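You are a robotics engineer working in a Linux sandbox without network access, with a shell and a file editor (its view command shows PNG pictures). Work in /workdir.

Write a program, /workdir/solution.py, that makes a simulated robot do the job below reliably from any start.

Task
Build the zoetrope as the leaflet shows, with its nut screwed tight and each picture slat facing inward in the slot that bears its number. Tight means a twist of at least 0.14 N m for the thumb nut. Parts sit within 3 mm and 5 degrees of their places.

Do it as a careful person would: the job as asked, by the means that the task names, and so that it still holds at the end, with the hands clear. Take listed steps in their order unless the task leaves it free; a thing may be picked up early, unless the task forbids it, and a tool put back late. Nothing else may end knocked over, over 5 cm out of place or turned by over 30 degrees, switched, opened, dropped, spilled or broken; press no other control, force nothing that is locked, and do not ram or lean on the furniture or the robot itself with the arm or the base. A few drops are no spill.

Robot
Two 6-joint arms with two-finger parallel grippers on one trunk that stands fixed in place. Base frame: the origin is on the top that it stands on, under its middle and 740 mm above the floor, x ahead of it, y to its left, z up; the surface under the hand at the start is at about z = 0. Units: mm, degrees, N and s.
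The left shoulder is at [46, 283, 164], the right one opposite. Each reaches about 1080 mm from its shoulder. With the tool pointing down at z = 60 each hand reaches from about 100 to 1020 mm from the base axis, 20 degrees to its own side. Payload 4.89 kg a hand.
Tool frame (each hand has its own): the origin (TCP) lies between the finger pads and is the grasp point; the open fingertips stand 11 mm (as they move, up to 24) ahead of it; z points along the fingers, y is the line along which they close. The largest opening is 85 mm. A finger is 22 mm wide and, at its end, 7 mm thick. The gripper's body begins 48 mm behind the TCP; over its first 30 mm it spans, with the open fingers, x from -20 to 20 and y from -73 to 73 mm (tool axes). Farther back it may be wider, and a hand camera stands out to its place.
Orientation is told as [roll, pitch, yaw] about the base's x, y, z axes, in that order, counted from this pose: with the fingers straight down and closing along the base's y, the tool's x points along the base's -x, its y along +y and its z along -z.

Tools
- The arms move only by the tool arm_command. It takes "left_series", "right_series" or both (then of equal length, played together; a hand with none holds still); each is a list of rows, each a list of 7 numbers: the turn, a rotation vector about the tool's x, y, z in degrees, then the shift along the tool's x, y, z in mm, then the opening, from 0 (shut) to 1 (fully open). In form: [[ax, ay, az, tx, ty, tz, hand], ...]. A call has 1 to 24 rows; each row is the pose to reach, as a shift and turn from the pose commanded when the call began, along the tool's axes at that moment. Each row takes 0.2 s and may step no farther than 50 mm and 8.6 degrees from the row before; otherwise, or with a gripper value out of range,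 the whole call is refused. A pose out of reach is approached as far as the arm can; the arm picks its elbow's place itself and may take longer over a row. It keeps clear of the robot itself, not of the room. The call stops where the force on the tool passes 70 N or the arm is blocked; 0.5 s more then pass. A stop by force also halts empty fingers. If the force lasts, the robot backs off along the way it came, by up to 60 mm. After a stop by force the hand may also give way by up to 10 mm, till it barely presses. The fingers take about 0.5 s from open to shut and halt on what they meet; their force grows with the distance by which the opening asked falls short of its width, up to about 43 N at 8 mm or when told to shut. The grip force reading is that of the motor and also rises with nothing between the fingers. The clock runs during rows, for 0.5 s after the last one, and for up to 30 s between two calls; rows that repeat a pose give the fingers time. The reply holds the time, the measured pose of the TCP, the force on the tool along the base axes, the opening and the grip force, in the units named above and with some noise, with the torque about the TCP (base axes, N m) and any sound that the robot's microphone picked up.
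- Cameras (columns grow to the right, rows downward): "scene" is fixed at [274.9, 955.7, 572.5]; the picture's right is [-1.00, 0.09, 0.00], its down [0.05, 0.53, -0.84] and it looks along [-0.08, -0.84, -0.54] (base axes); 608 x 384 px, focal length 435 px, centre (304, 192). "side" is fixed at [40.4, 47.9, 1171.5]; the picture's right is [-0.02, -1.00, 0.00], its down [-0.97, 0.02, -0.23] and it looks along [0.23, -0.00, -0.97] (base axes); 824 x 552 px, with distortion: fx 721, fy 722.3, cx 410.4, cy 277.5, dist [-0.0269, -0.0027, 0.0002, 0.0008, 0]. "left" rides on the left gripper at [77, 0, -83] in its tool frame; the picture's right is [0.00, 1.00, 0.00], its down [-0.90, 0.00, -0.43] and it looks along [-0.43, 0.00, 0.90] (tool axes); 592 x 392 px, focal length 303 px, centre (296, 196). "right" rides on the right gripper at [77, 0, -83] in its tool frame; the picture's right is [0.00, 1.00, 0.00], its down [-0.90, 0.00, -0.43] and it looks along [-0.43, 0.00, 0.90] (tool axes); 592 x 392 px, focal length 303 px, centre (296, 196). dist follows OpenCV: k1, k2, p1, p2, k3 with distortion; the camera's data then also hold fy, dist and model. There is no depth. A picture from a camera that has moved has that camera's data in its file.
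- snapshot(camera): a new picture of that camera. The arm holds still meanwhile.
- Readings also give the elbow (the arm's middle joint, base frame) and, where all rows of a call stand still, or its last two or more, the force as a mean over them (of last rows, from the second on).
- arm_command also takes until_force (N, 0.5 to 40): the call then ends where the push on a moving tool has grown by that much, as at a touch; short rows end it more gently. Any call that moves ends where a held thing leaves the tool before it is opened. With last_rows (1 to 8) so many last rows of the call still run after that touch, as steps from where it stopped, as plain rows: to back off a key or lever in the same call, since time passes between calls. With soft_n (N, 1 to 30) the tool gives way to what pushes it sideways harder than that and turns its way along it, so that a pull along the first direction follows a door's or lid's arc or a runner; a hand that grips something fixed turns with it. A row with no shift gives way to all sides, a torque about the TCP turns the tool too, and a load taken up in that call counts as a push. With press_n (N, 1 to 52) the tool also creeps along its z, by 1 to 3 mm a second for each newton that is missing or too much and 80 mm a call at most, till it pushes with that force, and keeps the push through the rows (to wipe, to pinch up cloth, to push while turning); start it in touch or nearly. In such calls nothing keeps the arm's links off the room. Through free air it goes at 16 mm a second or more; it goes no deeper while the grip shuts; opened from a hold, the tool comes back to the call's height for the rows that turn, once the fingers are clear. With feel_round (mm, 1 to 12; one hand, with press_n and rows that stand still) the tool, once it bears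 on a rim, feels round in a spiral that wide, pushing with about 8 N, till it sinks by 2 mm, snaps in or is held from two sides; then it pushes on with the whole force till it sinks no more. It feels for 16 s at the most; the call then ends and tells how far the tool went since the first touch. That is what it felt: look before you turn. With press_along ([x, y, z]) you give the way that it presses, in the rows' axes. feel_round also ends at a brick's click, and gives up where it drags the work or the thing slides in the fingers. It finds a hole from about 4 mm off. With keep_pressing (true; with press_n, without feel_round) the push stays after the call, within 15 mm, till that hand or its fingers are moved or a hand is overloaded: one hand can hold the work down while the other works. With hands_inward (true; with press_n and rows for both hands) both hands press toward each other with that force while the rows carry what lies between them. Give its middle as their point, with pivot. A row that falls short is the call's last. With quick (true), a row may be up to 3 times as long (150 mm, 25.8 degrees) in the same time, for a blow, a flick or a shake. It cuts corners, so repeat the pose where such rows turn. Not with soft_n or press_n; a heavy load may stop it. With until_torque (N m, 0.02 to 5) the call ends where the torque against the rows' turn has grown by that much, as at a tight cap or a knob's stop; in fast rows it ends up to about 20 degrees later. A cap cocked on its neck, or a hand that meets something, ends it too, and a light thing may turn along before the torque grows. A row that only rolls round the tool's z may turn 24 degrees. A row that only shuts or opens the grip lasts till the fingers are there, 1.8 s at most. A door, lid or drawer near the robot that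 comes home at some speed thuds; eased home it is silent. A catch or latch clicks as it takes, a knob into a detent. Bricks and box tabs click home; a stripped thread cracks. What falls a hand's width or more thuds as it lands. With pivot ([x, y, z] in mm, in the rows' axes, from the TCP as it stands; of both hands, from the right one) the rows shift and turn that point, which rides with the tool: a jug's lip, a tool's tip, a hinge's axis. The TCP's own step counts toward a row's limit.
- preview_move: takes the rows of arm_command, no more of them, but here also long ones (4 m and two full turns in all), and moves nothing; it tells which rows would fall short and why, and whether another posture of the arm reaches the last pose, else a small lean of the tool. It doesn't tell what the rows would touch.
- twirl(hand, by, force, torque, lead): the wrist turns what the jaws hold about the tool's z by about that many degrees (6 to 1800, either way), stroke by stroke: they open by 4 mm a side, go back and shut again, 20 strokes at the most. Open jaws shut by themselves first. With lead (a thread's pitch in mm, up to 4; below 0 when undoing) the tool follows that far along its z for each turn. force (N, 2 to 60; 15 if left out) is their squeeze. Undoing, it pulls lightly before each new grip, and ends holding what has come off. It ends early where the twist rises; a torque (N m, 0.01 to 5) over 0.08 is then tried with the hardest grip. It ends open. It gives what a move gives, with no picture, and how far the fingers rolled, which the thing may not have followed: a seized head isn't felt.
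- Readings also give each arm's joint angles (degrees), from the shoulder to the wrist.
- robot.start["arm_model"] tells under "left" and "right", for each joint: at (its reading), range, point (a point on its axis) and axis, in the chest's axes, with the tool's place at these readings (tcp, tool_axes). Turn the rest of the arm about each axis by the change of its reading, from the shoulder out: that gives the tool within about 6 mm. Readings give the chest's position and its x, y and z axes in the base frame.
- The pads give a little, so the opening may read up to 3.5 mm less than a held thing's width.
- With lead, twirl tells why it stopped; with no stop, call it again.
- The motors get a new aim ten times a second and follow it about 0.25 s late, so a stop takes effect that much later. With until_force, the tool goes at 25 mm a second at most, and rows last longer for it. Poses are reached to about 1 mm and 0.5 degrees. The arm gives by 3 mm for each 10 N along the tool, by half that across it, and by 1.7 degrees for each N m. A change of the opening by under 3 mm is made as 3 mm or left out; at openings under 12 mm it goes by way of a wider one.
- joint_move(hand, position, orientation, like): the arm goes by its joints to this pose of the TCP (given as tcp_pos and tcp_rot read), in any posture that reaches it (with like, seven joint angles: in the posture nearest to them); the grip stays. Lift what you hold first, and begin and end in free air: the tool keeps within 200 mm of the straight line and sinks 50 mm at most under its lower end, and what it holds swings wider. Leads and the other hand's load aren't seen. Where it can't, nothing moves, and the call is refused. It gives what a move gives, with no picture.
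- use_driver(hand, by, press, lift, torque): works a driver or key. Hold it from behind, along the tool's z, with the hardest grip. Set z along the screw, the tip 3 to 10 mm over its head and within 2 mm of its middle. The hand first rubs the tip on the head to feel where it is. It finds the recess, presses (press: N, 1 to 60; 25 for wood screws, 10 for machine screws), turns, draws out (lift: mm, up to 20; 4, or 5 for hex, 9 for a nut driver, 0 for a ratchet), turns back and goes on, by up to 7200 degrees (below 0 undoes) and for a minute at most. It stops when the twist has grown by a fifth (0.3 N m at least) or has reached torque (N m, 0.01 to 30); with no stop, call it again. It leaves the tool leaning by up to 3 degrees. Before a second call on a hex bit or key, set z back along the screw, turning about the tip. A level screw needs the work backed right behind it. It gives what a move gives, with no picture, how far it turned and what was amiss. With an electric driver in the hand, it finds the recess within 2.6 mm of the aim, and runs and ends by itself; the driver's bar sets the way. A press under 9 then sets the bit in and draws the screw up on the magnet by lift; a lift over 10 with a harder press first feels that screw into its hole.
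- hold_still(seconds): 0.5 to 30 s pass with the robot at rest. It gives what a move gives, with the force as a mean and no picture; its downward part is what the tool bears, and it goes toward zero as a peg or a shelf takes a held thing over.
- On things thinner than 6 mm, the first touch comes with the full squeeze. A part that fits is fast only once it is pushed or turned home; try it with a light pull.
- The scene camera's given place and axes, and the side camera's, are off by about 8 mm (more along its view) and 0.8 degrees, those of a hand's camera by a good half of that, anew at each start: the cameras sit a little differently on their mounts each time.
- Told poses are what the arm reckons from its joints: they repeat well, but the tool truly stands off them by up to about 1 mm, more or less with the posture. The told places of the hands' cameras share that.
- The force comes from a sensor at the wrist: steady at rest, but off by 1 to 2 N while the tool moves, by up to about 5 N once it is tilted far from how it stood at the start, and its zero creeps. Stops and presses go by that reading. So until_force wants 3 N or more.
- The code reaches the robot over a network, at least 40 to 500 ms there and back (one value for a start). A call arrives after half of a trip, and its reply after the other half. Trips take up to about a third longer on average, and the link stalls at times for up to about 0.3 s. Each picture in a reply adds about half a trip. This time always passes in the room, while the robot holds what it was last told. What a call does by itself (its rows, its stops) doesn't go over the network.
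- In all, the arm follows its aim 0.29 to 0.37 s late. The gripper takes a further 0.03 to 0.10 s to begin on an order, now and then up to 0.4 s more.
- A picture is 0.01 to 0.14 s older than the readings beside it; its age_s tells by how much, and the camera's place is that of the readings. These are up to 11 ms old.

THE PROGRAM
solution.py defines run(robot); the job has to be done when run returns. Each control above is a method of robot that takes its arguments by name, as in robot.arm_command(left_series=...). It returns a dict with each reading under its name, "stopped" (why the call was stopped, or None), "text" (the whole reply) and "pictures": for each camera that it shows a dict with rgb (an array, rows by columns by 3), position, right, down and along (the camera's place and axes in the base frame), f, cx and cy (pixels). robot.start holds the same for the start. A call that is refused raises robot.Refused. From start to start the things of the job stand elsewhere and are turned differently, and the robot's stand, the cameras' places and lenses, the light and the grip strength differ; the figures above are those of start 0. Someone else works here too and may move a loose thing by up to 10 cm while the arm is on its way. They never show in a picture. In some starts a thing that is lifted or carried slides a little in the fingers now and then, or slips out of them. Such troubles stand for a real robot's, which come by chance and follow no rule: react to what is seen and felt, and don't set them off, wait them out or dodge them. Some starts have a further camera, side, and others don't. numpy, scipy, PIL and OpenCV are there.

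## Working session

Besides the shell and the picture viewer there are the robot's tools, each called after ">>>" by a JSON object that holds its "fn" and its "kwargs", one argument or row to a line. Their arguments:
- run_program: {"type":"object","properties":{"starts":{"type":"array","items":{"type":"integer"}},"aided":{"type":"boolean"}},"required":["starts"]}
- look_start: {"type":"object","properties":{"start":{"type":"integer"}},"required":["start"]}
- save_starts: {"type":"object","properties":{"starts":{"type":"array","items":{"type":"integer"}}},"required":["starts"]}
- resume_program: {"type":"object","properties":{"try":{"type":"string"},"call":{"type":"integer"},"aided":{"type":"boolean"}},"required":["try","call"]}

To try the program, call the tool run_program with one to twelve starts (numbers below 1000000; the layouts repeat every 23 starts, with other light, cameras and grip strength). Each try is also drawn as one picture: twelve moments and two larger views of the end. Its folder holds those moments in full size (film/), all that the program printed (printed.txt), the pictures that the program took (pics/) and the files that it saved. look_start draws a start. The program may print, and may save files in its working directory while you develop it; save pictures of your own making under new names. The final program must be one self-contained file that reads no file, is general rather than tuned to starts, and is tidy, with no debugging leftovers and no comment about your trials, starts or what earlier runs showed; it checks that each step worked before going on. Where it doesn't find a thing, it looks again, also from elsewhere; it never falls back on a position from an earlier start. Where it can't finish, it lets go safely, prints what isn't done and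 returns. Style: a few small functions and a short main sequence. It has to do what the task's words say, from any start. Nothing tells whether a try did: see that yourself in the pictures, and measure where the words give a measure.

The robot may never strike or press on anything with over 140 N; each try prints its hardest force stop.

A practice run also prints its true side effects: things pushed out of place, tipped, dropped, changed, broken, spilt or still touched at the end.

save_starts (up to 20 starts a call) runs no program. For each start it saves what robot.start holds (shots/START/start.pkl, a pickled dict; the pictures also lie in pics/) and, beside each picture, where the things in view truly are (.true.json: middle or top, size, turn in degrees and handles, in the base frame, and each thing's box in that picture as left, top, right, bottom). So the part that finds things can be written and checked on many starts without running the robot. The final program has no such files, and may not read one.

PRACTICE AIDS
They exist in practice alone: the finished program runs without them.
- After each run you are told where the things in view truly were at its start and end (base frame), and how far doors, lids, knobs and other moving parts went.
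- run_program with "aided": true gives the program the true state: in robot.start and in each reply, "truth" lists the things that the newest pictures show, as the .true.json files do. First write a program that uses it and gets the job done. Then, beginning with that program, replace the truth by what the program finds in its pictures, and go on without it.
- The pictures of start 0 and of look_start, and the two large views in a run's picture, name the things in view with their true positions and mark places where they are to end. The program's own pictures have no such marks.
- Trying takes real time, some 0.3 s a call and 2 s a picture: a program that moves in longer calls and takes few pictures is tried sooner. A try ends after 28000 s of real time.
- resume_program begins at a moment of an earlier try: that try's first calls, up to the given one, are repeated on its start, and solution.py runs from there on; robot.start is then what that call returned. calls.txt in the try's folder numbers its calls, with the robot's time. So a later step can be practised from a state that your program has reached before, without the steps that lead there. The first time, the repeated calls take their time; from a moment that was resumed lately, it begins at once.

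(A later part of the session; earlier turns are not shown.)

>>> {"fn": "run_program", "kwargs": {
  "starts": [12,13,14,15,16,17,18,19,20,21,22]
}}

```text
start 12: the program ran to its end; ended at 1063 s after 856 calls; force stops 0; side effects: none; picture: runs/075_start12/film.png
truly, at the start (base frame, mm): zoetrope foot middle [343.0, 78.0, 50.0], turned -93.0 degrees; steel collar middle [221.0, 199.0, 7.0], turned -82.0 degrees; slotted drum middle [318.0, 501.0, 13.0], turned -121.0 degrees; picture slat middle [315.0, -46.0, 53.0], turned -90.0 degrees; picture slat middle [220.0, 266.0, 53.0], turned -90.0 degrees; picture slat middle [410.0, 266.0, 53.0], turned -90.0 degrees; picture slat middle [220.0, -46.0, 53.0], turned -90.0 degrees; picture slat middle [315.0, 266.0, 53.0], turned -90.0 degrees; picture slat middle [410.0, -46.0, 53.0], turned -90.0 degrees; picture slat middle [220.0, 330.0, 53.0], turned -90.0 degrees; picture slat middle [315.0, -110.0, 53.0], turned -90.0 degrees; picture slat middle [410.0, -110.0, 53.0], turned -90.0 degrees; picture slat middle [315.0, 330.0, 53.0], turned -90.0 degrees; picture slat middle [220.0, -110.0, 53.0], turned -90.0 degrees; picture slat middle [410.0, 330.0, 53.0], turned -90.0 degrees; red hoop middle [265.0, -285.0, 10.0], turned -105.0 degrees
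truly, at the end (base frame, mm): zoetrope foot middle [343.0, 77.0, 50.0], turned -93.0 degrees; steel collar middle [342.0, 77.0, 57.0], turned -82.0 degrees; slotted drum middle [342.0, 77.0, 77.0], turned -120.0 degrees; picture slat middle [417.0, 35.0, 118.0], turned -120.0 degrees; picture slat middle [386.0, 3.0, 118.0], turned -150.0 degrees; picture slat middle [342.0, -9.0, 118.0], turned -180.0 degrees; picture slat middle [300.0, 2.0, 118.0], turned 150.0 degrees; picture slat middle [268.0, 34.0, 118.0], turned 120.0 degrees; picture slat middle [257.0, 77.0, 118.0], turned 90.0 degrees; picture slat middle [267.0, 120.0, 118.0], turned 60.0 degrees; picture slat middle [300.0, 151.0, 118.0], turned 30.0 degrees; picture slat middle [342.0, 163.0, 118.0], turned 0.0 degrees; picture slat middle [385.0, 152.0, 118.0], turned -30.0 degrees; picture slat middle [416.0, 121.0, 118.0], turned -60.0 degrees; picture slat middle [429.0, 77.0, 118.0], turned -90.0 degrees; red hoop middle [342.0, 77.0, 159.0], turned -105.0 degrees

start 13: the program ran to its end; ended at 1127 s after 1048 calls; force stops 0; side effects: none; picture: runs/075_start13/film.png
truly, at the start (base frame, mm): zoetrope foot middle [359.0, 125.0, 50.0], turned -77.0 degrees; steel collar middle [157.0, 191.0, 7.0], turned -73.0 degrees; slotted drum middle [240.0, 518.0, 13.0], turned -108.0 degrees; picture slat middle [315.0, -46.0, 53.0], turned -90.0 degrees; picture slat middle [220.0, 266.0, 53.0], turned -90.0 degrees; picture slat middle [410.0, 266.0, 53.0], turned -90.0 degrees; picture slat middle [220.0, -46.0, 53.0], turned -90.0 degrees; picture slat middle [315.0, 266.0, 53.0], turned -90.0 degrees; picture slat middle [410.0, -46.0, 53.0], turned -90.0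 degrees; picture slat middle [220.0, 330.0, 53.0], turned -90.0 degrees; picture slat middle [315.0, -110.0, 53.0], turned -90.0 degrees; picture slat middle [410.0, -110.0, 53.0], turned -90.0 degrees; picture slat middle [315.0, 330.0, 53.0], turned -90.0 degrees; picture slat middle [220.0, -110.0, 53.0], turned -90.0 degrees; picture slat middle [410.0, 330.0, 53.0], turned -90.0 degrees; red hoop middle [362.0, -307.0, 10.0], turned -112.0 degrees
truly, at the end (base frame, mm): zoetrope foot middle [358.0, 125.0, 50.0], turned -78.0 degrees; steel collar middle [359.0, 125.0, 57.0], turned -73.0 degrees; slotted drum middle [359.0, 125.0, 77.0], turned -106.0 degrees; picture slat middle [441.0, 101.0, 118.0], turned -106.0 degrees; picture slat middle [418.0, 63.0, 118.0], turned -136.0 degrees; picture slat middle [380.0, 41.0, 118.0], turned -166.0 degrees; picture slat middle [335.0, 42.0, 118.0], turned 164.0 degrees; picture slat middle [297.0, 65.0, 118.0], turned 134.0 degrees; picture slat middle [275.0, 104.0, 118.0], turned 104.0 degrees; picture slat middle [277.0, 148.0, 118.0], turned 74.0 degrees; picture slat middle [299.0, 186.0, 118.0], turned 44.0 degrees; picture slat middle [338.0, 208.0, 118.0], turned 14.0 degrees; picture slat middle [382.0, 207.0, 118.0], turned -16.0 degrees; picture slat middle [420.0, 184.0, 118.0], turned -46.0 degrees; picture slat middle [442.0, 145.0, 118.0], turned -76.0 degrees; red hoop middle [358.0, 124.0, 159.0], turned -112.0 degrees

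start 14: the program ran to its end; ended at 1172 s after 990 calls; force stops 1, the hardest at 70 N; side effects: none; picture: runs/075_start14/film.png
truly, at the start (base frame, mm): zoetrope foot middle [293.0, 47.0, 50.0], turned -78.0 degrees; steel collar middle [103.0, 105.0, 7.0], turned -76.0 degrees; slotted drum middle [254.0, 477.0, 13.0], turned -99.0 degrees; picture slat middle [265.0, -96.0, 53.0], turned -90.0 degrees; picture slat middle [170.0, 216.0, 53.0], turned -90.0 degrees; picture slat middle [360.0, 216.0, 53.0], turned -90.0 degrees; picture slat middle [170.0, -96.0, 53.0], turned -90.0 degrees; picture slat middle [265.0, 216.0, 53.0], turned -90.0 degrees; picture slat middle [360.0, -96.0, 53.0], turned -90.0 degrees; picture slat middle [170.0, 280.0, 53.0], turned -90.0 degrees; picture slat middle [265.0, -160.0, 53.0], turned -90.0 degrees; picture slat middle [360.0, -160.0, 53.0], turned -90.0 degrees; picture slat middle [265.0, 280.0, 53.0], turned -90.0 degrees; picture slat middle [170.0, -160.0, 53.0], turned -90.0 degrees; picture slat middle [360.0, 280.0, 53.0], turned -90.0 degrees; red hoop middle [368.0, -329.0, 10.0], turned -60.0 degrees
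truly, at the end (base frame, mm): zoetrope foot middle [292.0, 46.0, 50.0], turned -79.0 degrees; steel collar middle [292.0, 46.0, 57.0], turned -77.0 degrees; slotted drum middle [292.0, 46.0, 77.0], turned -94.0 degrees; picture slat middle [378.0, 40.0, 118.0], turned -94.0 degrees; picture slat middle [364.0, -2.0, 118.0], turned -124.0 degrees; picture slat middle [330.0, -31.0, 118.0], turned -153.0 degrees; picture slat middle [287.0, -39.0, 118.0], turned 176.0 degrees; picture slat middle [244.0, -25.0, 118.0], turned 146.0 degrees; picture slat middle [215.0, 8.0, 118.0], turned 116.0 degrees; picture slat middle [207.0, 52.0, 118.0], turned 86.0 degrees; picture slat middle [221.0, 93.0, 118.0], turned 56.0 degrees; picture slat middle [255.0, 123.0, 118.0], turned 27.0 degrees; picture slat middle [298.0, 132.0, 118.0], turned -4.0 degrees; picture slat middle [341.0, 117.0, 118.0], turned -34.0 degrees; picture slat middle [370.0, 84.0, 118.0], turned -64.0 degrees; red hoop middle [292.0, 46.0, 159.0], turned -61.0 degrees

start 15: the program ran to its end; ended at 1232 s after 938 calls; force stops 0; side effects: none; picture: runs/075_start15/film.png
truly, at the start (base frame, mm): zoetrope foot middle [283.0, 29.0, 50.0], turned -99.0 degrees; steel collar middle [120.0, 110.0, 7.0], turned -86.0 degrees; slotted drum middle [364.0, 440.0, 13.0], turned -88.0 degrees; picture slat middle [265.0, -96.0, 53.0], turned -90.0 degrees; picture slat middle [170.0, 216.0, 53.0], turned -90.0 degrees; picture slat middle [360.0, 216.0, 53.0], turned -90.0 degrees; picture slat middle [170.0, -96.0, 53.0], turned -90.0 degrees; picture slat middle [265.0, 216.0, 53.0], turned -90.0 degrees; picture slat middle [360.0, -96.0, 53.0], turned -90.0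 degrees; picture slat middle [170.0, 280.0, 53.0], turned -90.0 degrees; picture slat middle [265.0, -160.0, 53.0], turned -90.0 degrees; picture slat middle [360.0, -160.0, 53.0], turned -90.0 degrees; picture slat middle [265.0, 280.0, 53.0], turned -90.0 degrees; picture slat middle [170.0, -160.0, 53.0], turned -90.0 degrees; picture slat middle [360.0, 280.0, 53.0], turned -90.0 degrees; red hoop middle [290.0, -323.0, 10.0], turned -103.0 degrees
truly, at the end (base frame, mm): zoetrope foot middle [282.0, 29.0, 50.0], turned -99.0 degrees; steel collar middle [281.0, 29.0, 57.0], turned -85.0 degrees; slotted drum middle [282.0, 29.0, 77.0], turned -92.0 degrees; picture slat middle [368.0, 27.0, 118.0], turned -92.0 degrees; picture slat middle [355.0, -15.0, 118.0], turned -122.0 degrees; picture slat middle [323.0, -46.0, 118.0], turned -152.0 degrees; picture slat middle [280.0, -57.0, 118.0], turned 178.0 degrees; picture slat middle [237.0, -44.0, 118.0], turned 149.0 degrees; picture slat middle [206.0, -12.0, 118.0], turned 119.0 degrees; picture slat middle [197.0, 32.0, 118.0], turned 88.0 degrees; picture slat middle [209.0, 74.0, 118.0], turned 59.0 degrees; picture slat middle [242.0, 104.0, 118.0], turned 28.0 degrees; picture slat middle [284.0, 115.0, 118.0], turned -1.0 degrees; picture slat middle [326.0, 101.0, 118.0], turned -32.0 degrees; picture slat middle [358.0, 70.0, 118.0], turned -62.0 degrees; red hoop middle [282.0, 28.0, 159.0], turned -88.0 degrees

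start 16: the program ran to its end; ended at 1105 s after 777 calls; force stops 0; side effects: none; picture: runs/075_start16/film.png
truly, at the start (base frame, mm): zoetrope foot middle [324.0, 101.0, 50.0], turned -92.0 degrees; steel collar middle [195.0, 115.0, 7.0], turned -122.0 degrees; slotted drum middle [268.0, 507.0, 13.0], turned -108.0 degrees; picture slat middle [315.0, -46.0, 53.0], turned -90.0 degrees; picture slat middle [220.0, 266.0, 53.0], turned -90.0 degrees; picture slat middle [410.0, 266.0, 53.0], turned -90.0 degrees; picture slat middle [220.0, -46.0, 53.0], turned -90.0 degrees; picture slat middle [315.0, 266.0, 53.0], turned -90.0 degrees; picture slat middle [410.0, -46.0, 53.0], turned -90.0 degrees; picture slat middle [220.0, 330.0, 53.0], turned -90.0 degrees; picture slat middle [315.0, -110.0, 53.0], turned -90.0 degrees; picture slat middle [410.0, -110.0, 53.0], turned -90.0 degrees; picture slat middle [315.0, 330.0, 53.0], turned -90.0 degrees; picture slat middle [220.0, -110.0, 53.0], turned -90.0 degrees; picture slat middle [410.0, 330.0, 53.0], turned -90.0 degrees; red hoop middle [342.0, -308.0, 10.0], turned -95.0 degrees
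truly, at the end (base frame, mm): zoetrope foot middle [324.0, 100.0, 50.0], turned -93.0 degrees; steel collar middle [324.0, 100.0, 57.0], turned -121.0 degrees; slotted drum middle [324.0, 100.0, 77.0], turned -107.0 degrees; picture slat middle [407.0, 75.0, 118.0], turned -107.0 degrees; picture slat middle [383.0, 37.0, 118.0], turned -137.0 degrees; picture slat middle [344.0, 17.0, 118.0], turned -167.0 degrees; picture slat middle [299.0, 18.0, 118.0], turned 163.0 degrees; picture slat middle [262.0, 41.0, 118.0], turned 133.0 degrees; picture slat middle [241.0, 80.0, 118.0], turned 103.0 degrees; picture slat middle [243.0, 125.0, 118.0], turned 73.0 degrees; picture slat middle [265.0, 163.0, 118.0], turned 43.0 degrees; picture slat middle [304.0, 184.0, 118.0], turned 14.0 degrees; picture slat middle [349.0, 182.0, 118.0], turned -17.0 degrees; picture slat middle [387.0, 159.0, 118.0], turned -47.0 degrees; picture slat middle [408.0, 120.0, 118.0], turned -77.0 degrees; red hoop middle [325.0, 99.0, 159.0], turned -96.0 degrees

start 17: the program ran to its end; ended at 1219 s after 1080 calls; force stops 0; side effects: none; picture: runs/075_start17/film.png
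truly, at the start (base frame, mm): zoetrope foot middle [357.0, 134.0, 50.0], turned -86.0 degrees; steel collar middle [211.0, 114.0, 7.0], turned -106.0 degrees; slotted drum middle [265.0, 504.0, 13.0], turned -116.0 degrees; picture slat middle [315.0, -46.0, 53.0], turned -90.0 degrees; picture slat middle [220.0, 266.0, 53.0], turned -90.0 degrees; picture slat middle [410.0, 266.0, 53.0], turned -90.0 degrees; picture slat middle [220.0, -46.0, 53.0], turned -90.0 degrees; picture slat middle [315.0, 266.0, 53.0], turned -90.0 degrees; picture slat middle [410.0, -46.0, 53.0], turned -90.0 degrees; picture slat middle [220.0, 330.0, 53.0], turned -90.0 degrees; picture slat middle [315.0, -110.0, 53.0], turned -90.0 degrees; picture slat middle [410.0, -110.0, 53.0], turned -90.0 degrees; picture slat middle [315.0, 330.0, 53.0], turned -90.0 degrees; picture slat middle [220.0, -110.0, 53.0], turned -90.0 degrees; picture slat middle [410.0, 330.0, 53.0], turned -90.0 degrees; red hoop middle [394.0, -257.0, 10.0], turned -97.0 degrees
truly, at the end (base frame, mm): zoetrope foot middle [357.0, 134.0, 50.0], turned -86.0 degrees; slotted drum middle [357.0, 134.0, 77.0], turned -120.0 degrees; picture slat middle [431.0, 91.0, 118.0], turned -120.0 degrees; picture slat middle [400.0, 60.0, 118.0], turned -150.0 degrees; picture slat middle [357.0, 49.0, 118.0], turned -180.0 degrees; picture slat middle [314.0, 59.0, 118.0], turned 150.0 degrees; picture slat middle [283.0, 90.0, 118.0], turned 120.0 degrees; picture slat middle [271.0, 134.0, 118.0], turned 90.0 degrees; picture slat middle [282.0, 177.0, 118.0], turned 60.0 degrees; picture slat middle [313.0, 208.0, 118.0], turned 30.0 degrees; picture slat middle [356.0, 220.0, 118.0], turned 0.0 degrees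; picture slat middle [399.0, 209.0, 118.0], turned -30.0 degrees; picture slat middle [430.0, 177.0, 118.0], turned -60.0 degrees; picture slat middle [443.0, 134.0, 118.0], turned -90.0 degrees; red hoop middle [356.0, 135.0, 159.0], turned -97.0 degrees; thumb nut middle [357.0, 134.0, 100.0], turned 41.0 degrees

start 18: the program ran to its end; ended at 1435 s after 1342 calls; force stops 0; side effects: none; picture: runs/075_start18/film.png
truly, at the start (base frame, mm): zoetrope foot middle [289.0, 83.0, 50.0], turned -93.0 degrees; steel collar middle [101.0, 121.0, 7.0], turned -124.0 degrees; slotted drum middle [248.0, 455.0, 13.0], turned -105.0 degrees; picture slat middle [265.0, -96.0, 53.0], turned -90.0 degrees; picture slat middle [170.0, 216.0, 53.0], turned -90.0 degrees; picture slat middle [360.0, 216.0, 53.0], turned -90.0 degrees; picture slat middle [170.0, -96.0, 53.0], turned -90.0 degrees; picture slat middle [265.0, 216.0, 53.0], turned -90.0 degrees; picture slat middle [360.0, -96.0, 53.0], turned -90.0 degrees; picture slat middle [170.0, 280.0, 53.0], turned -90.0 degrees; picture slat middle [265.0, -160.0, 53.0], turned -90.0 degrees; picture slat middle [360.0, -160.0, 53.0], turned -90.0 degrees; picture slat middle [265.0, 280.0, 53.0], turned -90.0 degrees; picture slat middle [170.0, -160.0, 53.0], turned -90.0 degrees; picture slat middle [360.0, 280.0, 53.0], turned -90.0 degrees; red hoop middle [245.0, -342.0, 10.0], turned -69.0 degrees
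truly, at the end (base frame, mm): zoetrope foot middle [289.0, 83.0, 50.0], turned -93.0 degrees; steel collar middle [289.0, 83.0, 57.0], turned -125.0 degrees; slotted drum middle [348.0, -99.0, 61.0], turned 89.0 degrees; picture slat middle [268.0, -129.0, 51.0], turned -96.0 degrees; picture slat middle [170.0, 216.0, 53.0], turned -90.0 degrees; picture slat middle [360.0, 216.0, 53.0], turned -90.0 degrees; picture slat middle [170.0, -96.0, 53.0], turned -90.0 degrees; picture slat middle [265.0, 216.0, 53.0], turned -90.0 degrees; picture slat middle [364.0, -131.0, 50.0], turned -99.0 degrees; picture slat middle [170.0, 280.0, 53.0], turned -90.0 degrees; picture slat middle [262.0, -160.0, 53.0], turned -90.0 degrees; picture slat middle [357.0, -161.0, 52.0], turned -90.0 degrees; picture slat middle [265.0, 280.0, 53.0], turned -90.0 degrees; picture slat middle [170.0, -160.0, 53.0], turned -90.0 degrees; picture slat middle [360.0, 280.0, 53.0], turned -90.0 degrees; red hoop middle [245.0, -342.0, 10.0], turned -69.0 degrees
Stopped because the drum can't be made out. Not done: the drum, the nut, tuning the cameras, slat 10, slat 11, slat 12, slat 1, slat 2, slat 3, slat 4, slat 5, slat 6, slat 7, slat 8, slat 9, the hoop, standing the slats upright

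start 19: the program ran to its end; ended at 1346 s after 1065 calls; force stops 0; side effects: none; picture: runs/075_start19/film.png
truly, at the start (base frame, mm): zoetrope foot middle [357.0, 137.0, 50.0], turned -72.0 degrees; steel collar middle [203.0, 140.0, 7.0], turned -128.0 degrees; slotted drum middle [357.0, 507.0, 13.0], turned -96.0 degrees; picture slat middle [315.0, -46.0, 53.0], turned -90.0 degrees; picture slat middle [220.0, 266.0, 53.0], turned -90.0 degrees; picture slat middle [410.0, 266.0, 53.0], turned -90.0 degrees; picture slat middle [220.0, -46.0, 53.0], turned -90.0 degrees; picture slat middle [315.0, 266.0, 53.0], turned -90.0 degrees; picture slat middle [410.0, -46.0, 53.0], turned -90.0 degrees; picture slat middle [220.0, 330.0, 53.0], turned -90.0 degrees; picture slat middle [315.0, -110.0, 53.0], turned -90.0 degrees; picture slat middle [410.0, -110.0, 53.0], turned -90.0 degrees; picture slat middle [315.0, 330.0, 53.0], turned -90.0 degrees; picture slat middle [220.0, -110.0, 53.0], turned -90.0 degrees; picture slat middle [410.0, 330.0, 53.0], turned -90.0 degrees; red hoop middle [259.0, -266.0, 10.0], turned -103.0 degrees
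truly, at the end (base frame, mm): zoetrope foot middle [356.0, 136.0, 50.0], turned -72.0 degrees; steel collar middle [356.0, 136.0, 57.0], turned -127.0 degrees; slotted drum middle [357.0, 136.0, 77.0], turned -105.0 degrees; picture slat middle [440.0, 113.0, 118.0], turned -105.0 degrees; picture slat middle [417.0, 75.0, 118.0], turned -135.0 degrees; picture slat middle [378.0, 53.0, 118.0], turned -166.0 degrees; picture slat middle [334.0, 53.0, 118.0], turned 165.0 degrees; picture slat middle [295.0, 76.0, 118.0], turned 135.0 degrees; picture slat middle [274.0, 115.0, 118.0], turned 105.0 degrees; picture slat middle [274.0, 159.0, 118.0], turned 74.0 degrees; picture slat middle [297.0, 197.0, 118.0], turned 45.0 degrees; picture slat middle [335.0, 219.0, 118.0], turned 15.0 degrees; picture slat middle [379.0, 219.0, 118.0], turned -15.0 degrees; picture slat middle [417.0, 196.0, 118.0], turned -45.0 degrees; picture slat middle [440.0, 158.0, 118.0], turned -75.0 degrees; red hoop middle [357.0, 136.0, 159.0], turned -103.0 degrees

start 20: the program ran to its end; ended at 1195 s after 926 calls; force stops 0; side effects: none; picture: runs/075_start20/film.png
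truly, at the start (base frame, mm): zoetrope foot middle [335.0, 83.0, 50.0], turned -97.0 degrees; steel collar middle [175.0, 99.0, 7.0], turned -72.0 degrees; slotted drum middle [296.0, 477.0, 13.0], turned -99.0 degrees; picture slat middle [315.0, -46.0, 53.0], turned -90.0 degrees; picture slat middle [220.0, 266.0, 53.0], turned -90.0 degrees; picture slat middle [410.0, 266.0, 53.0], turned -90.0 degrees; picture slat middle [220.0, -46.0, 53.0], turned -90.0 degrees; picture slat middle [315.0, 266.0, 53.0], turned -90.0 degrees; picture slat middle [410.0, -46.0, 53.0], turned -90.0 degrees; picture slat middle [220.0, 330.0, 53.0], turned -90.0 degrees; picture slat middle [315.0, -110.0, 53.0], turned -90.0 degrees; picture slat middle [410.0, -110.0, 53.0], turned -90.0 degrees; picture slat middle [315.0, 330.0, 53.0], turned -90.0 degrees; picture slat middle [220.0, -110.0, 53.0], turned -90.0 degrees; picture slat middle [410.0, 330.0, 53.0], turned -90.0 degrees; red hoop middle [233.0, -270.0, 10.0], turned -81.0 degrees
truly, at the end (base frame, mm): zoetrope foot middle [335.0, 82.0, 50.0], turned -97.0 degrees; steel collar middle [335.0, 82.0, 57.0], turned 159.0 degrees; slotted drum middle [334.0, 82.0, 77.0], turned -106.0 degrees; picture slat middle [417.0, 58.0, 118.0], turned -106.0 degrees; picture slat middle [394.0, 20.0, 118.0], turned -136.0 degrees; picture slat middle [355.0, -1.0, 118.0], turned -166.0 degrees; picture slat middle [310.0, -1.0, 118.0], turned 164.0 degrees; picture slat middle [273.0, 23.0, 118.0], turned 134.0 degrees; picture slat middle [252.0, 62.0, 118.0], turned 104.0 degrees; picture slat middle [252.0, 106.0, 118.0], turned 74.0 degrees; picture slat middle [275.0, 144.0, 118.0], turned 44.0 degrees;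 picture slat middle [314.0, 166.0, 118.0], turned 14.0 degrees; picture slat middle [359.0, 165.0, 118.0], turned -16.0 degrees; picture slat middle [396.0, 141.0, 118.0], turned -46.0 degrees; picture slat middle [418.0, 103.0, 118.0], turned -76.0 degrees; red hoop middle [335.0, 82.0, 159.0], turned -82.0 degrees

start 21: the program ran to its end; ended at 1122 s after 850 calls; force stops 0; side effects: none; picture: runs/075_start21/film.png
truly, at the start (base frame, mm): zoetrope foot middle [355.0, 88.0, 50.0], turned -91.0 degrees; steel collar middle [151.0, 122.0, 7.0], turned -114.0 degrees; slotted drum middle [322.0, 474.0, 13.0], turned -89.0 degrees; picture slat middle [315.0, -46.0, 53.0], turned -90.0 degrees; picture slat middle [220.0, 266.0, 53.0], turned -90.0 degrees; picture slat middle [410.0, 266.0, 53.0], turned -90.0 degrees; picture slat middle [220.0, -46.0, 53.0], turned -90.0 degrees; picture slat middle [315.0, 266.0, 53.0], turned -90.0 degrees; picture slat middle [410.0, -46.0, 53.0], turned -90.0 degrees; picture slat middle [220.0, 330.0, 53.0], turned -90.0 degrees; picture slat middle [315.0, -110.0, 53.0], turned -90.0 degrees; picture slat middle [410.0, -110.0, 53.0], turned -90.0 degrees; picture slat middle [315.0, 330.0, 53.0], turned -90.0 degrees; picture slat middle [220.0, -110.0, 53.0], turned -90.0 degrees; picture slat middle [410.0, 330.0, 53.0], turned -90.0 degrees; red hoop middle [237.0, -287.0, 10.0], turned -84.0 degrees
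truly, at the end (base frame, mm): zoetrope foot middle [355.0, 87.0, 50.0], turned -91.0 degrees; slotted drum middle [355.0, 87.0, 77.0], turned -91.0 degrees; picture slat middle [441.0, 86.0, 118.0], turned -91.0 degrees; picture slat middle [429.0, 43.0, 118.0], turned -121.0 degrees; picture slat middle [398.0, 12.0, 118.0], turned -151.0 degrees; picture slat middle [354.0, 2.0, 118.0], turned 179.0 degrees; picture slat middle [312.0, 13.0, 118.0], turned 149.0 degrees; picture slat middle [281.0, 45.0, 118.0], turned 119.0 degrees; picture slat middle [270.0, 88.0, 118.0], turned 89.0 degrees; picture slat middle [281.0, 131.0, 118.0], turned 59.0 degrees; picture slat middle [313.0, 162.0, 118.0], turned 30.0 degrees; picture slat middle [357.0, 173.0, 118.0], turned -1.0 degrees; picture slat middle [399.0, 161.0, 118.0], turned -31.0 degrees; picture slat middle [430.0, 130.0, 118.0], turned -61.0 degrees; red hoop middle [356.0, 88.0, 159.0], turned -84.0 degrees; thumb nut middle [355.0, 87.0, 100.0], turned 24.0 degrees

start 22: the program ran to its end; ended at 1295 s after 937 calls; force stops 0; side effects: none; picture: runs/075_start22/film.png
truly, at the start (base frame, mm): zoetrope foot middle [301.0, 67.0, 50.0], turned -85.0 degrees; steel collar middle [164.0, 69.0, 7.0], turned -103.0 degrees; slotted drum middle [337.0, 468.0, 13.0], turned -61.0 degrees; picture slat middle [265.0, -96.0, 53.0], turned -90.0 degrees; picture slat middle [170.0, 216.0, 53.0], turned -90.0 degrees; picture slat middle [360.0, 216.0, 53.0], turned -90.0 degrees; picture slat middle [170.0, -96.0, 53.0], turned -90.0 degrees; picture slat middle [265.0, 216.0, 53.0], turned -90.0 degrees; picture slat middle [360.0, -96.0, 53.0], turned -90.0 degrees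; picture slat middle [170.0, 280.0, 53.0], turned -90.0 degrees; picture slat middle [265.0, -160.0, 53.0], turned -90.0 degrees; picture slat middle [360.0, -160.0, 53.0], turned -90.0 degrees; picture slat middle [265.0, 280.0, 53.0], turned -90.0 degrees; picture slat middle [170.0, -160.0, 53.0], turned -90.0 degrees; picture slat middle [360.0, 280.0, 53.0], turned -90.0 degrees; red hoop middle [347.0, -331.0, 10.0], turned -68.0 degrees
truly, at the end (base frame, mm): zoetrope foot middle [301.0, 67.0, 50.0], turned -86.0 degrees; steel collar middle [300.0, 67.0, 57.0], turned -104.0 degrees; slotted drum middle [301.0, 67.0, 77.0], turned -60.0 degrees; picture slat middle [376.0, 109.0, 118.0], turned -61.0 degrees; picture slat middle [387.0, 66.0, 118.0], turned -90.0 degrees; picture slat middle [375.0, 23.0, 118.0], turned -120.0 degrees; picture slat middle [344.0, -8.0, 118.0], turned -150.0 degrees; picture slat middle [300.0, -20.0, 118.0], turned 179.0 degrees; picture slat middle [257.0, -8.0, 118.0], turned 150.0 degrees; picture slat middle [226.0, 24.0, 118.0], turned 120.0 degrees; picture slat middle [215.0, 68.0, 118.0], turned 90.0 degrees; picture slat middle [227.0, 110.0, 118.0], turned 60.0 degrees; picture slat middle [259.0, 141.0, 118.0], turned 30.0 degrees; picture slat middle [301.0, 152.0, 118.0], turned 0.0 degrees; picture slat middle [345.0, 141.0, 118.0], turned -30.0 degrees; red hoop middle [301.0, 67.0, 159.0], turned -68.0 degrees
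```

```bash
cd /workdir; ls runs/075_start18 runs/075_start18/film; ls runs/075_start18/pics | grep png | head -60 | tr '\n' ' '; cat runs/075_start18/printed.txt | cut -c1-200; head -c 600 runs/075_start14/calls.txt; grep -n -i "stop\|force" runs/075_start14/calls.txt | head
```

```text
runs/075_start18:
calls.txt
film
film.png
pics
printed.txt
solution.py

runs/075_start18/film:
00_0s.png
01_52s.png
02_90s.png
03_148s.png
04_232s.png
05_358s.png
06_492s.png
07_673s.png
08_829s.png
09_1019s.png
10_1194s.png
11_1435s.png
000_left.png 000_right.png 000_scene.png 000_side.png 010_right.png 019_left.png 027_left.png 033_left.png 040_left.png 047_left.png 053_left.png 060_left.png 066_left.png 077_right.png 083_right.png 089_right.png 096_right.png 1027_left.png 102_right.png 1033_left.png 1041_right.png 1050_left.png 1056_left.png 1064_right.png 1072_left.png 1078_left.png 1085_right.png 1086_right.png 1093_right.png 109_right.png 114_right.png 1187_left.png 1193_left.png 1201_right.png 1209_left.png 1215_left.png 1222_right.png 1230_left.png 1237_left.png 1244_right.png 1245_right.png 1251_right.png 127_left.png 1337_left.png 1343_left.png 1351_right.png 1359_left.png 135_left.png 1365_left.png 1373_right.png 1382_left.png 1388_left.png 1395_right.png 150_left.png 156_left.png 170_right.png 180_right.png 189_right.png 200_left.png 217_left.png Stopped because the drum can't be made out. Not done: the drum, the nut, tuning the cameras, slat 10, slat 11, slat 12, slat 1, slat 2, slat 3, slat 4, slat 5, slat 6, slat 7, slat 8, slat 9, the hoop
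1 1.0 s arm_command
2 2.3 s arm_command
3 2.4 s preview_move
4 3.8 s arm_command
5 3.9 s preview_move
6 4.0 s preview_move
7 4.2 s preview_move
8 6.0 s arm_command
9 6.1 s snapshot
10 8.4 s preview_move
11 9.8 s arm_command
12 9.8 s preview_move
13 10.0 s preview_move
14 10.1 s preview_move
15 11.4 s arm_command
16 11.6 s snapshot
17 14.1 s preview_move
18 14.3 s preview_move
19 14.4 s preview_move
20 19.1 s arm_command
21 20.2 s arm_command
22 22.3 s arm_command
23 22.4 s snapshot
24 22.6 s preview_move
25 22.7 s preview_move
26 22.8 s preview_move
27 26.4 s arm_command
28 26.4 s snapshot
29 
```

View /workdir/runs/075_start18/film.png

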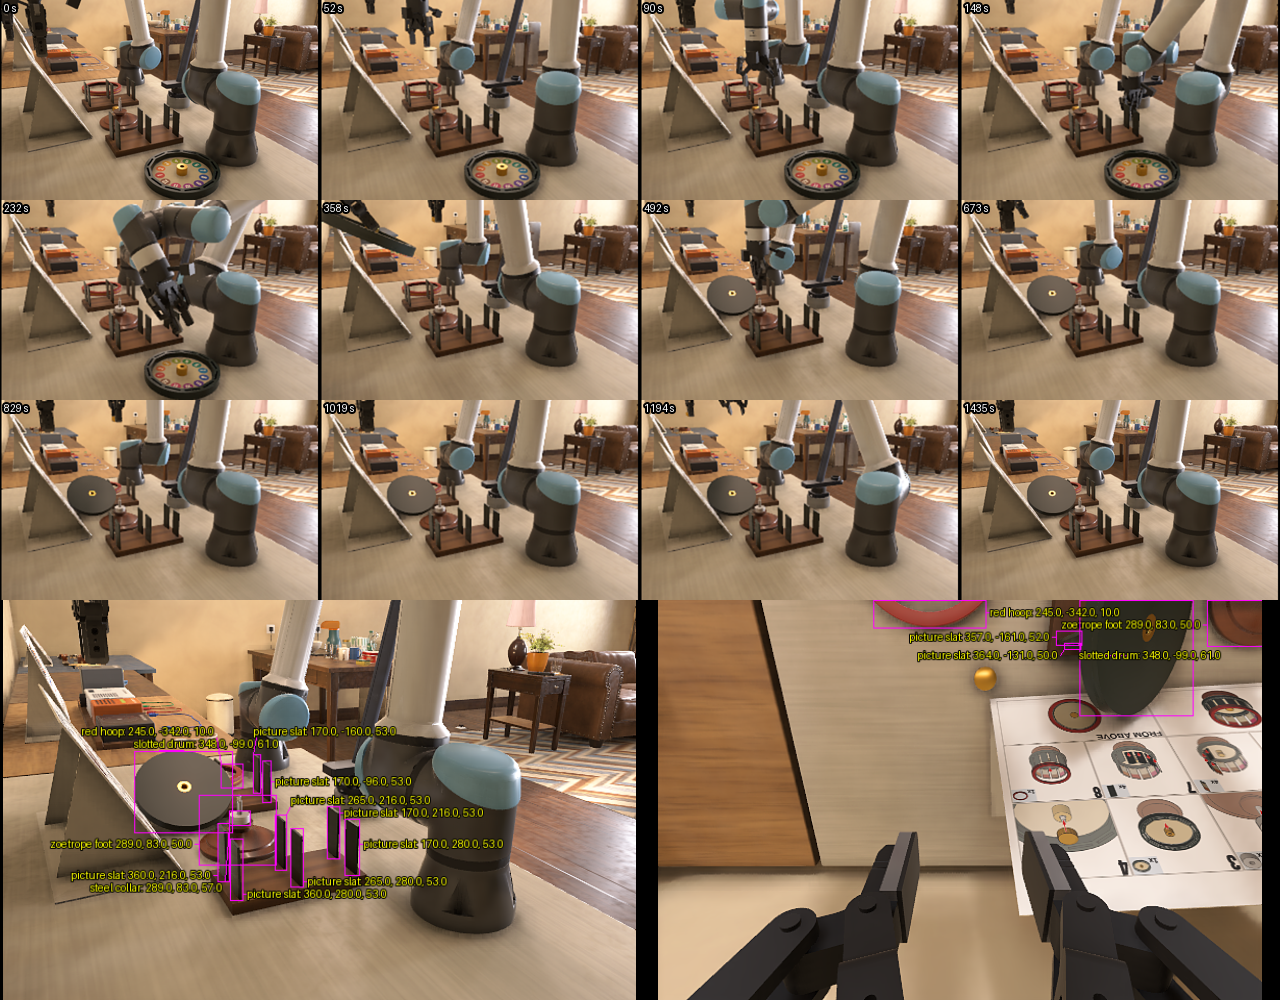

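```bash
cd /workdir; wc -l solution.py src/*; cat runs/075_start18/printed.txt; sed -n 1,400p runs/075_start18/calls.txt | cut -c1-200 | head -250
```

```text
  1622 solution.py
    68 src/collect.py
    60 src/debug.py
    92 src/p1_geometry.py
   161 src/p2_models.py
   232 src/p3_vision.py
   126 src/p4_hand.py
   199 src/p5_bench.py
   792 src/p6_job.py
    47 src/p7_main.py
  3399 total
Stopped because the drum can't be made out. Not done: the drum, the nut, tuning the cameras, slat 10, slat 11, slat 12, slat 1, slat 2, slat 3, slat 4, slat 5, slat 6, slat 7, slat 8, slat 9, the hoop, standing the slats upright
1 1.3 s arm_command
2 2.9 s arm_command
3 3.5 s preview_move
4 5.0 s arm_command
5 5.6 s preview_move
6 6.2 s preview_move
7 6.9 s preview_move
8 9.1 s arm_command
9 9.7 s snapshot
10 12.7 s preview_move
11 14.7 s arm_command
12 15.2 s preview_move
13 15.7 s preview_move
14 16.2 s preview_move
15 18.0 s arm_command
16 18.6 s snapshot
17 21.8 s preview_move
18 22.3 s preview_move
19 22.9 s preview_move
20 28.1 s arm_command
21 29.4 s arm_command
22 31.8 s arm_command
23 32.3 s snapshot
24 33.1 s preview_move
25 33.6 s preview_move
26 34.2 s preview_move
27 38.2 s arm_command
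28 38.7 s snapshot
29 39.6 s preview_move
30 40.1 s preview_move
31 40.6 s preview_move
32 44.7 s arm_command
33 45.2 s snapshot
34 46.0 s preview_move
35 46.6 s preview_move
36 47.1 s preview_move
37 48.9 s arm_command
38 51.5 s arm_command
39 52.0 s snapshot
40 52.8 s preview_move
41 53.3 s preview_move
42 53.8 s preview_move
43 57.8 s arm_command
44 58.4 s snapshot
45 59.4 s preview_move
46 59.9 s preview_move
47 60.5 s preview_move
48 63.9 s arm_command
49 65.7 s arm_command
50 66.2 s snapshot
51 66.9 s preview_move
52 67.5 s preview_move
53 68.0 s preview_move
54 69.7 s arm_command
55 70.2 s snapshot
56 71.0 s preview_move
57 73.2 s arm_command
58 75.7 s arm_command
59 76.4 s preview_move
60 76.9 s preview_move
61 77.4 s preview_move
62 80.8 s arm_command
63 83.2 s arm_command
64 83.7 s snapshot
65 84.5 s preview_move
66 85.1 s preview_move
67 85.6 s preview_move
68 89.6 s arm_command
69 90.1 s snapshot
70 91.0 s preview_move
71 91.5 s preview_move
72 92.1 s preview_move
73 96.0 s arm_command
74 96.5 s snapshot
75 97.3 s preview_move
76 97.9 s preview_move
77 98.4 s preview_move
78 100.1 s arm_command
79 102.7 s arm_command
80 103.2 s snapshot
81 104.0 s preview_move
82 104.6 s preview_move
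83 105.2 s preview_move
84 109.1 s arm_command
85 109.6 s snapshot
86 110.6 s preview_move
87 111.1 s preview_move
88 111.6 s preview_move
89 114.4 s arm_command
90 116.3 s arm_command
91 116.8 s snapshot
92 117.5 s preview_move
93 118.0 s preview_move
94 118.5 s preview_move
95 120.3 s arm_command
96 120.8 s snapshot
97 121.6 s preview_move
98 123.8 s arm_command
99 126.2 s arm_command
100 126.7 s preview_move
101 127.2 s preview_move
102 127.7 s preview_move
103 128.3 s preview_move
104 128.8 s preview_move
105 132.4 s arm_command
106 134.8 s arm_command
107 135.3 s snapshot
108 136.2 s preview_move
109 136.8 s preview_move
110 137.4 s preview_move
111 137.9 s preview_move
112 138.5 s preview_move
113 139.8 s arm_command
114 140.3 s snapshot
115 141.0 s preview_move
116 142.4 s arm_command
117 143.8 s arm_command
118 146.0 s arm_command
119 148.0 s arm_command
120 149.6 s arm_command
121 150.2 s preview_move
122 150.8 s preview_move
123 151.4 s preview_move
124 153.0 s arm_command
125 155.2 s arm_command
126 156.6 s arm_command
127 157.1 s snapshot
128 158.7 s arm_command
129 161.7 s arm_command
130 163.8 s arm_command
131 165.2 s arm_command
132 165.8 s snapshot
133 168.0 s arm_command
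134 169.7 s arm_command
135 170.5 s preview_move
136 172.8 s arm_command
137 175.6 s arm_command
138 176.2 s preview_move
139 176.8 s preview_move
140 177.3 s preview_move
141 177.8 s preview_move
142 178.5 s preview_move
143 181.2 s arm_command
144 183.5 s arm_command
145 184.0 s snapshot
146 184.9 s preview_move
147 185.4 s preview_move
148 186.0 s preview_move
149 186.5 s preview_move
150 187.1 s preview_move
151 188.4 s arm_command
152 191.4 s arm_command
153 192.7 s arm_command
154 193.2 s snapshot
155 194.0 s preview_move
156 195.5 s arm_command
157 197.1 s arm_command
158 198.5 s arm_command
159 200.7 s arm_command
160 202.7 s arm_command
161 204.3 s arm_command
162 204.7 s snapshot
163 205.5 s preview_move
164 208.1 s arm_command
165 212.3 s arm_command
166 212.8 s preview_move
167 213.4 s preview_move
168 214.0 s preview_move
169 216.8 s arm_command
170 219.2 s arm_command
171 219.7 s snapshot
172 220.6 s preview_move
173 221.2 s preview_move
174 221.7 s preview_move
175 222.3 s preview_move
176 222.9 s preview_move
177 223.4 s preview_move
178 223.9 s preview_move
179 224.5 s preview_move
180 225.1 s preview_move
181 225.8 s preview_move
182 226.3 s preview_move
183 227.1 s preview_move
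184 227.8 s preview_move
185 231.5 s arm_command
186 232.9 s arm_command
187 233.4 s snapshot
188 234.2 s preview_move
189 234.8 s preview_move
190 235.4 s preview_move
191 235.9 s preview_move
192 236.5 s preview_move
193 237.0 s preview_move
194 237.6 s preview_move
195 238.1 s preview_move
196 238.7 s preview_move
197 239.3 s preview_move
198 239.9 s preview_move
199 240.5 s preview_move
200 241.1 s preview_move
201 242.6 s arm_command
202 243.2 s snapshot
203 244.1 s preview_move
204 245.4 s arm_command
205 246.9 s arm_command
206 248.2 s arm_command
207 250.5 s arm_command
208 252.6 s arm_command
209 254.2 s arm_command
210 254.7 s preview_move
211 255.4 s preview_move
212 256.1 s preview_move
213 258.2 s arm_command
214 261.3 s arm_command
215 263.3 s arm_command
216 263.8 s snapshot
217 265.5 s arm_command
218 267.1 s arm_command
219 268.5 s arm_command
220 270.0 s arm_command
221 271.7 s arm_command
222 273.0 s arm_command
223 274.4 s arm_command
224 275.9 s arm_command
225 277.4 s arm_command
226 278.7 s arm_command
227 280.4 s arm_command
228 281.7 s arm_command
229 283.1 s arm_command
230 284.8 s arm_command
231 286.1 s arm_command
232 287.6 s arm_command
233 289.2 s arm_command
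234 290.6 s arm_command
235 292.0 s arm_command
236 293.6 s arm_command
237 294.9 s arm_command
238 296.3 s arm_command
239 297.9 s arm_command
240 299.2 s arm_command
241 300.6 s arm_command
242 302.2 s arm_command
243 303.6 s arm_command
244 305.1 s arm_command
245 306.9 s arm_command
246 308.3 s arm_command
247 309.6 s arm_command
248 311.4 s arm_command
249 313.1 s arm_command
250 314.4 s arm_command
```

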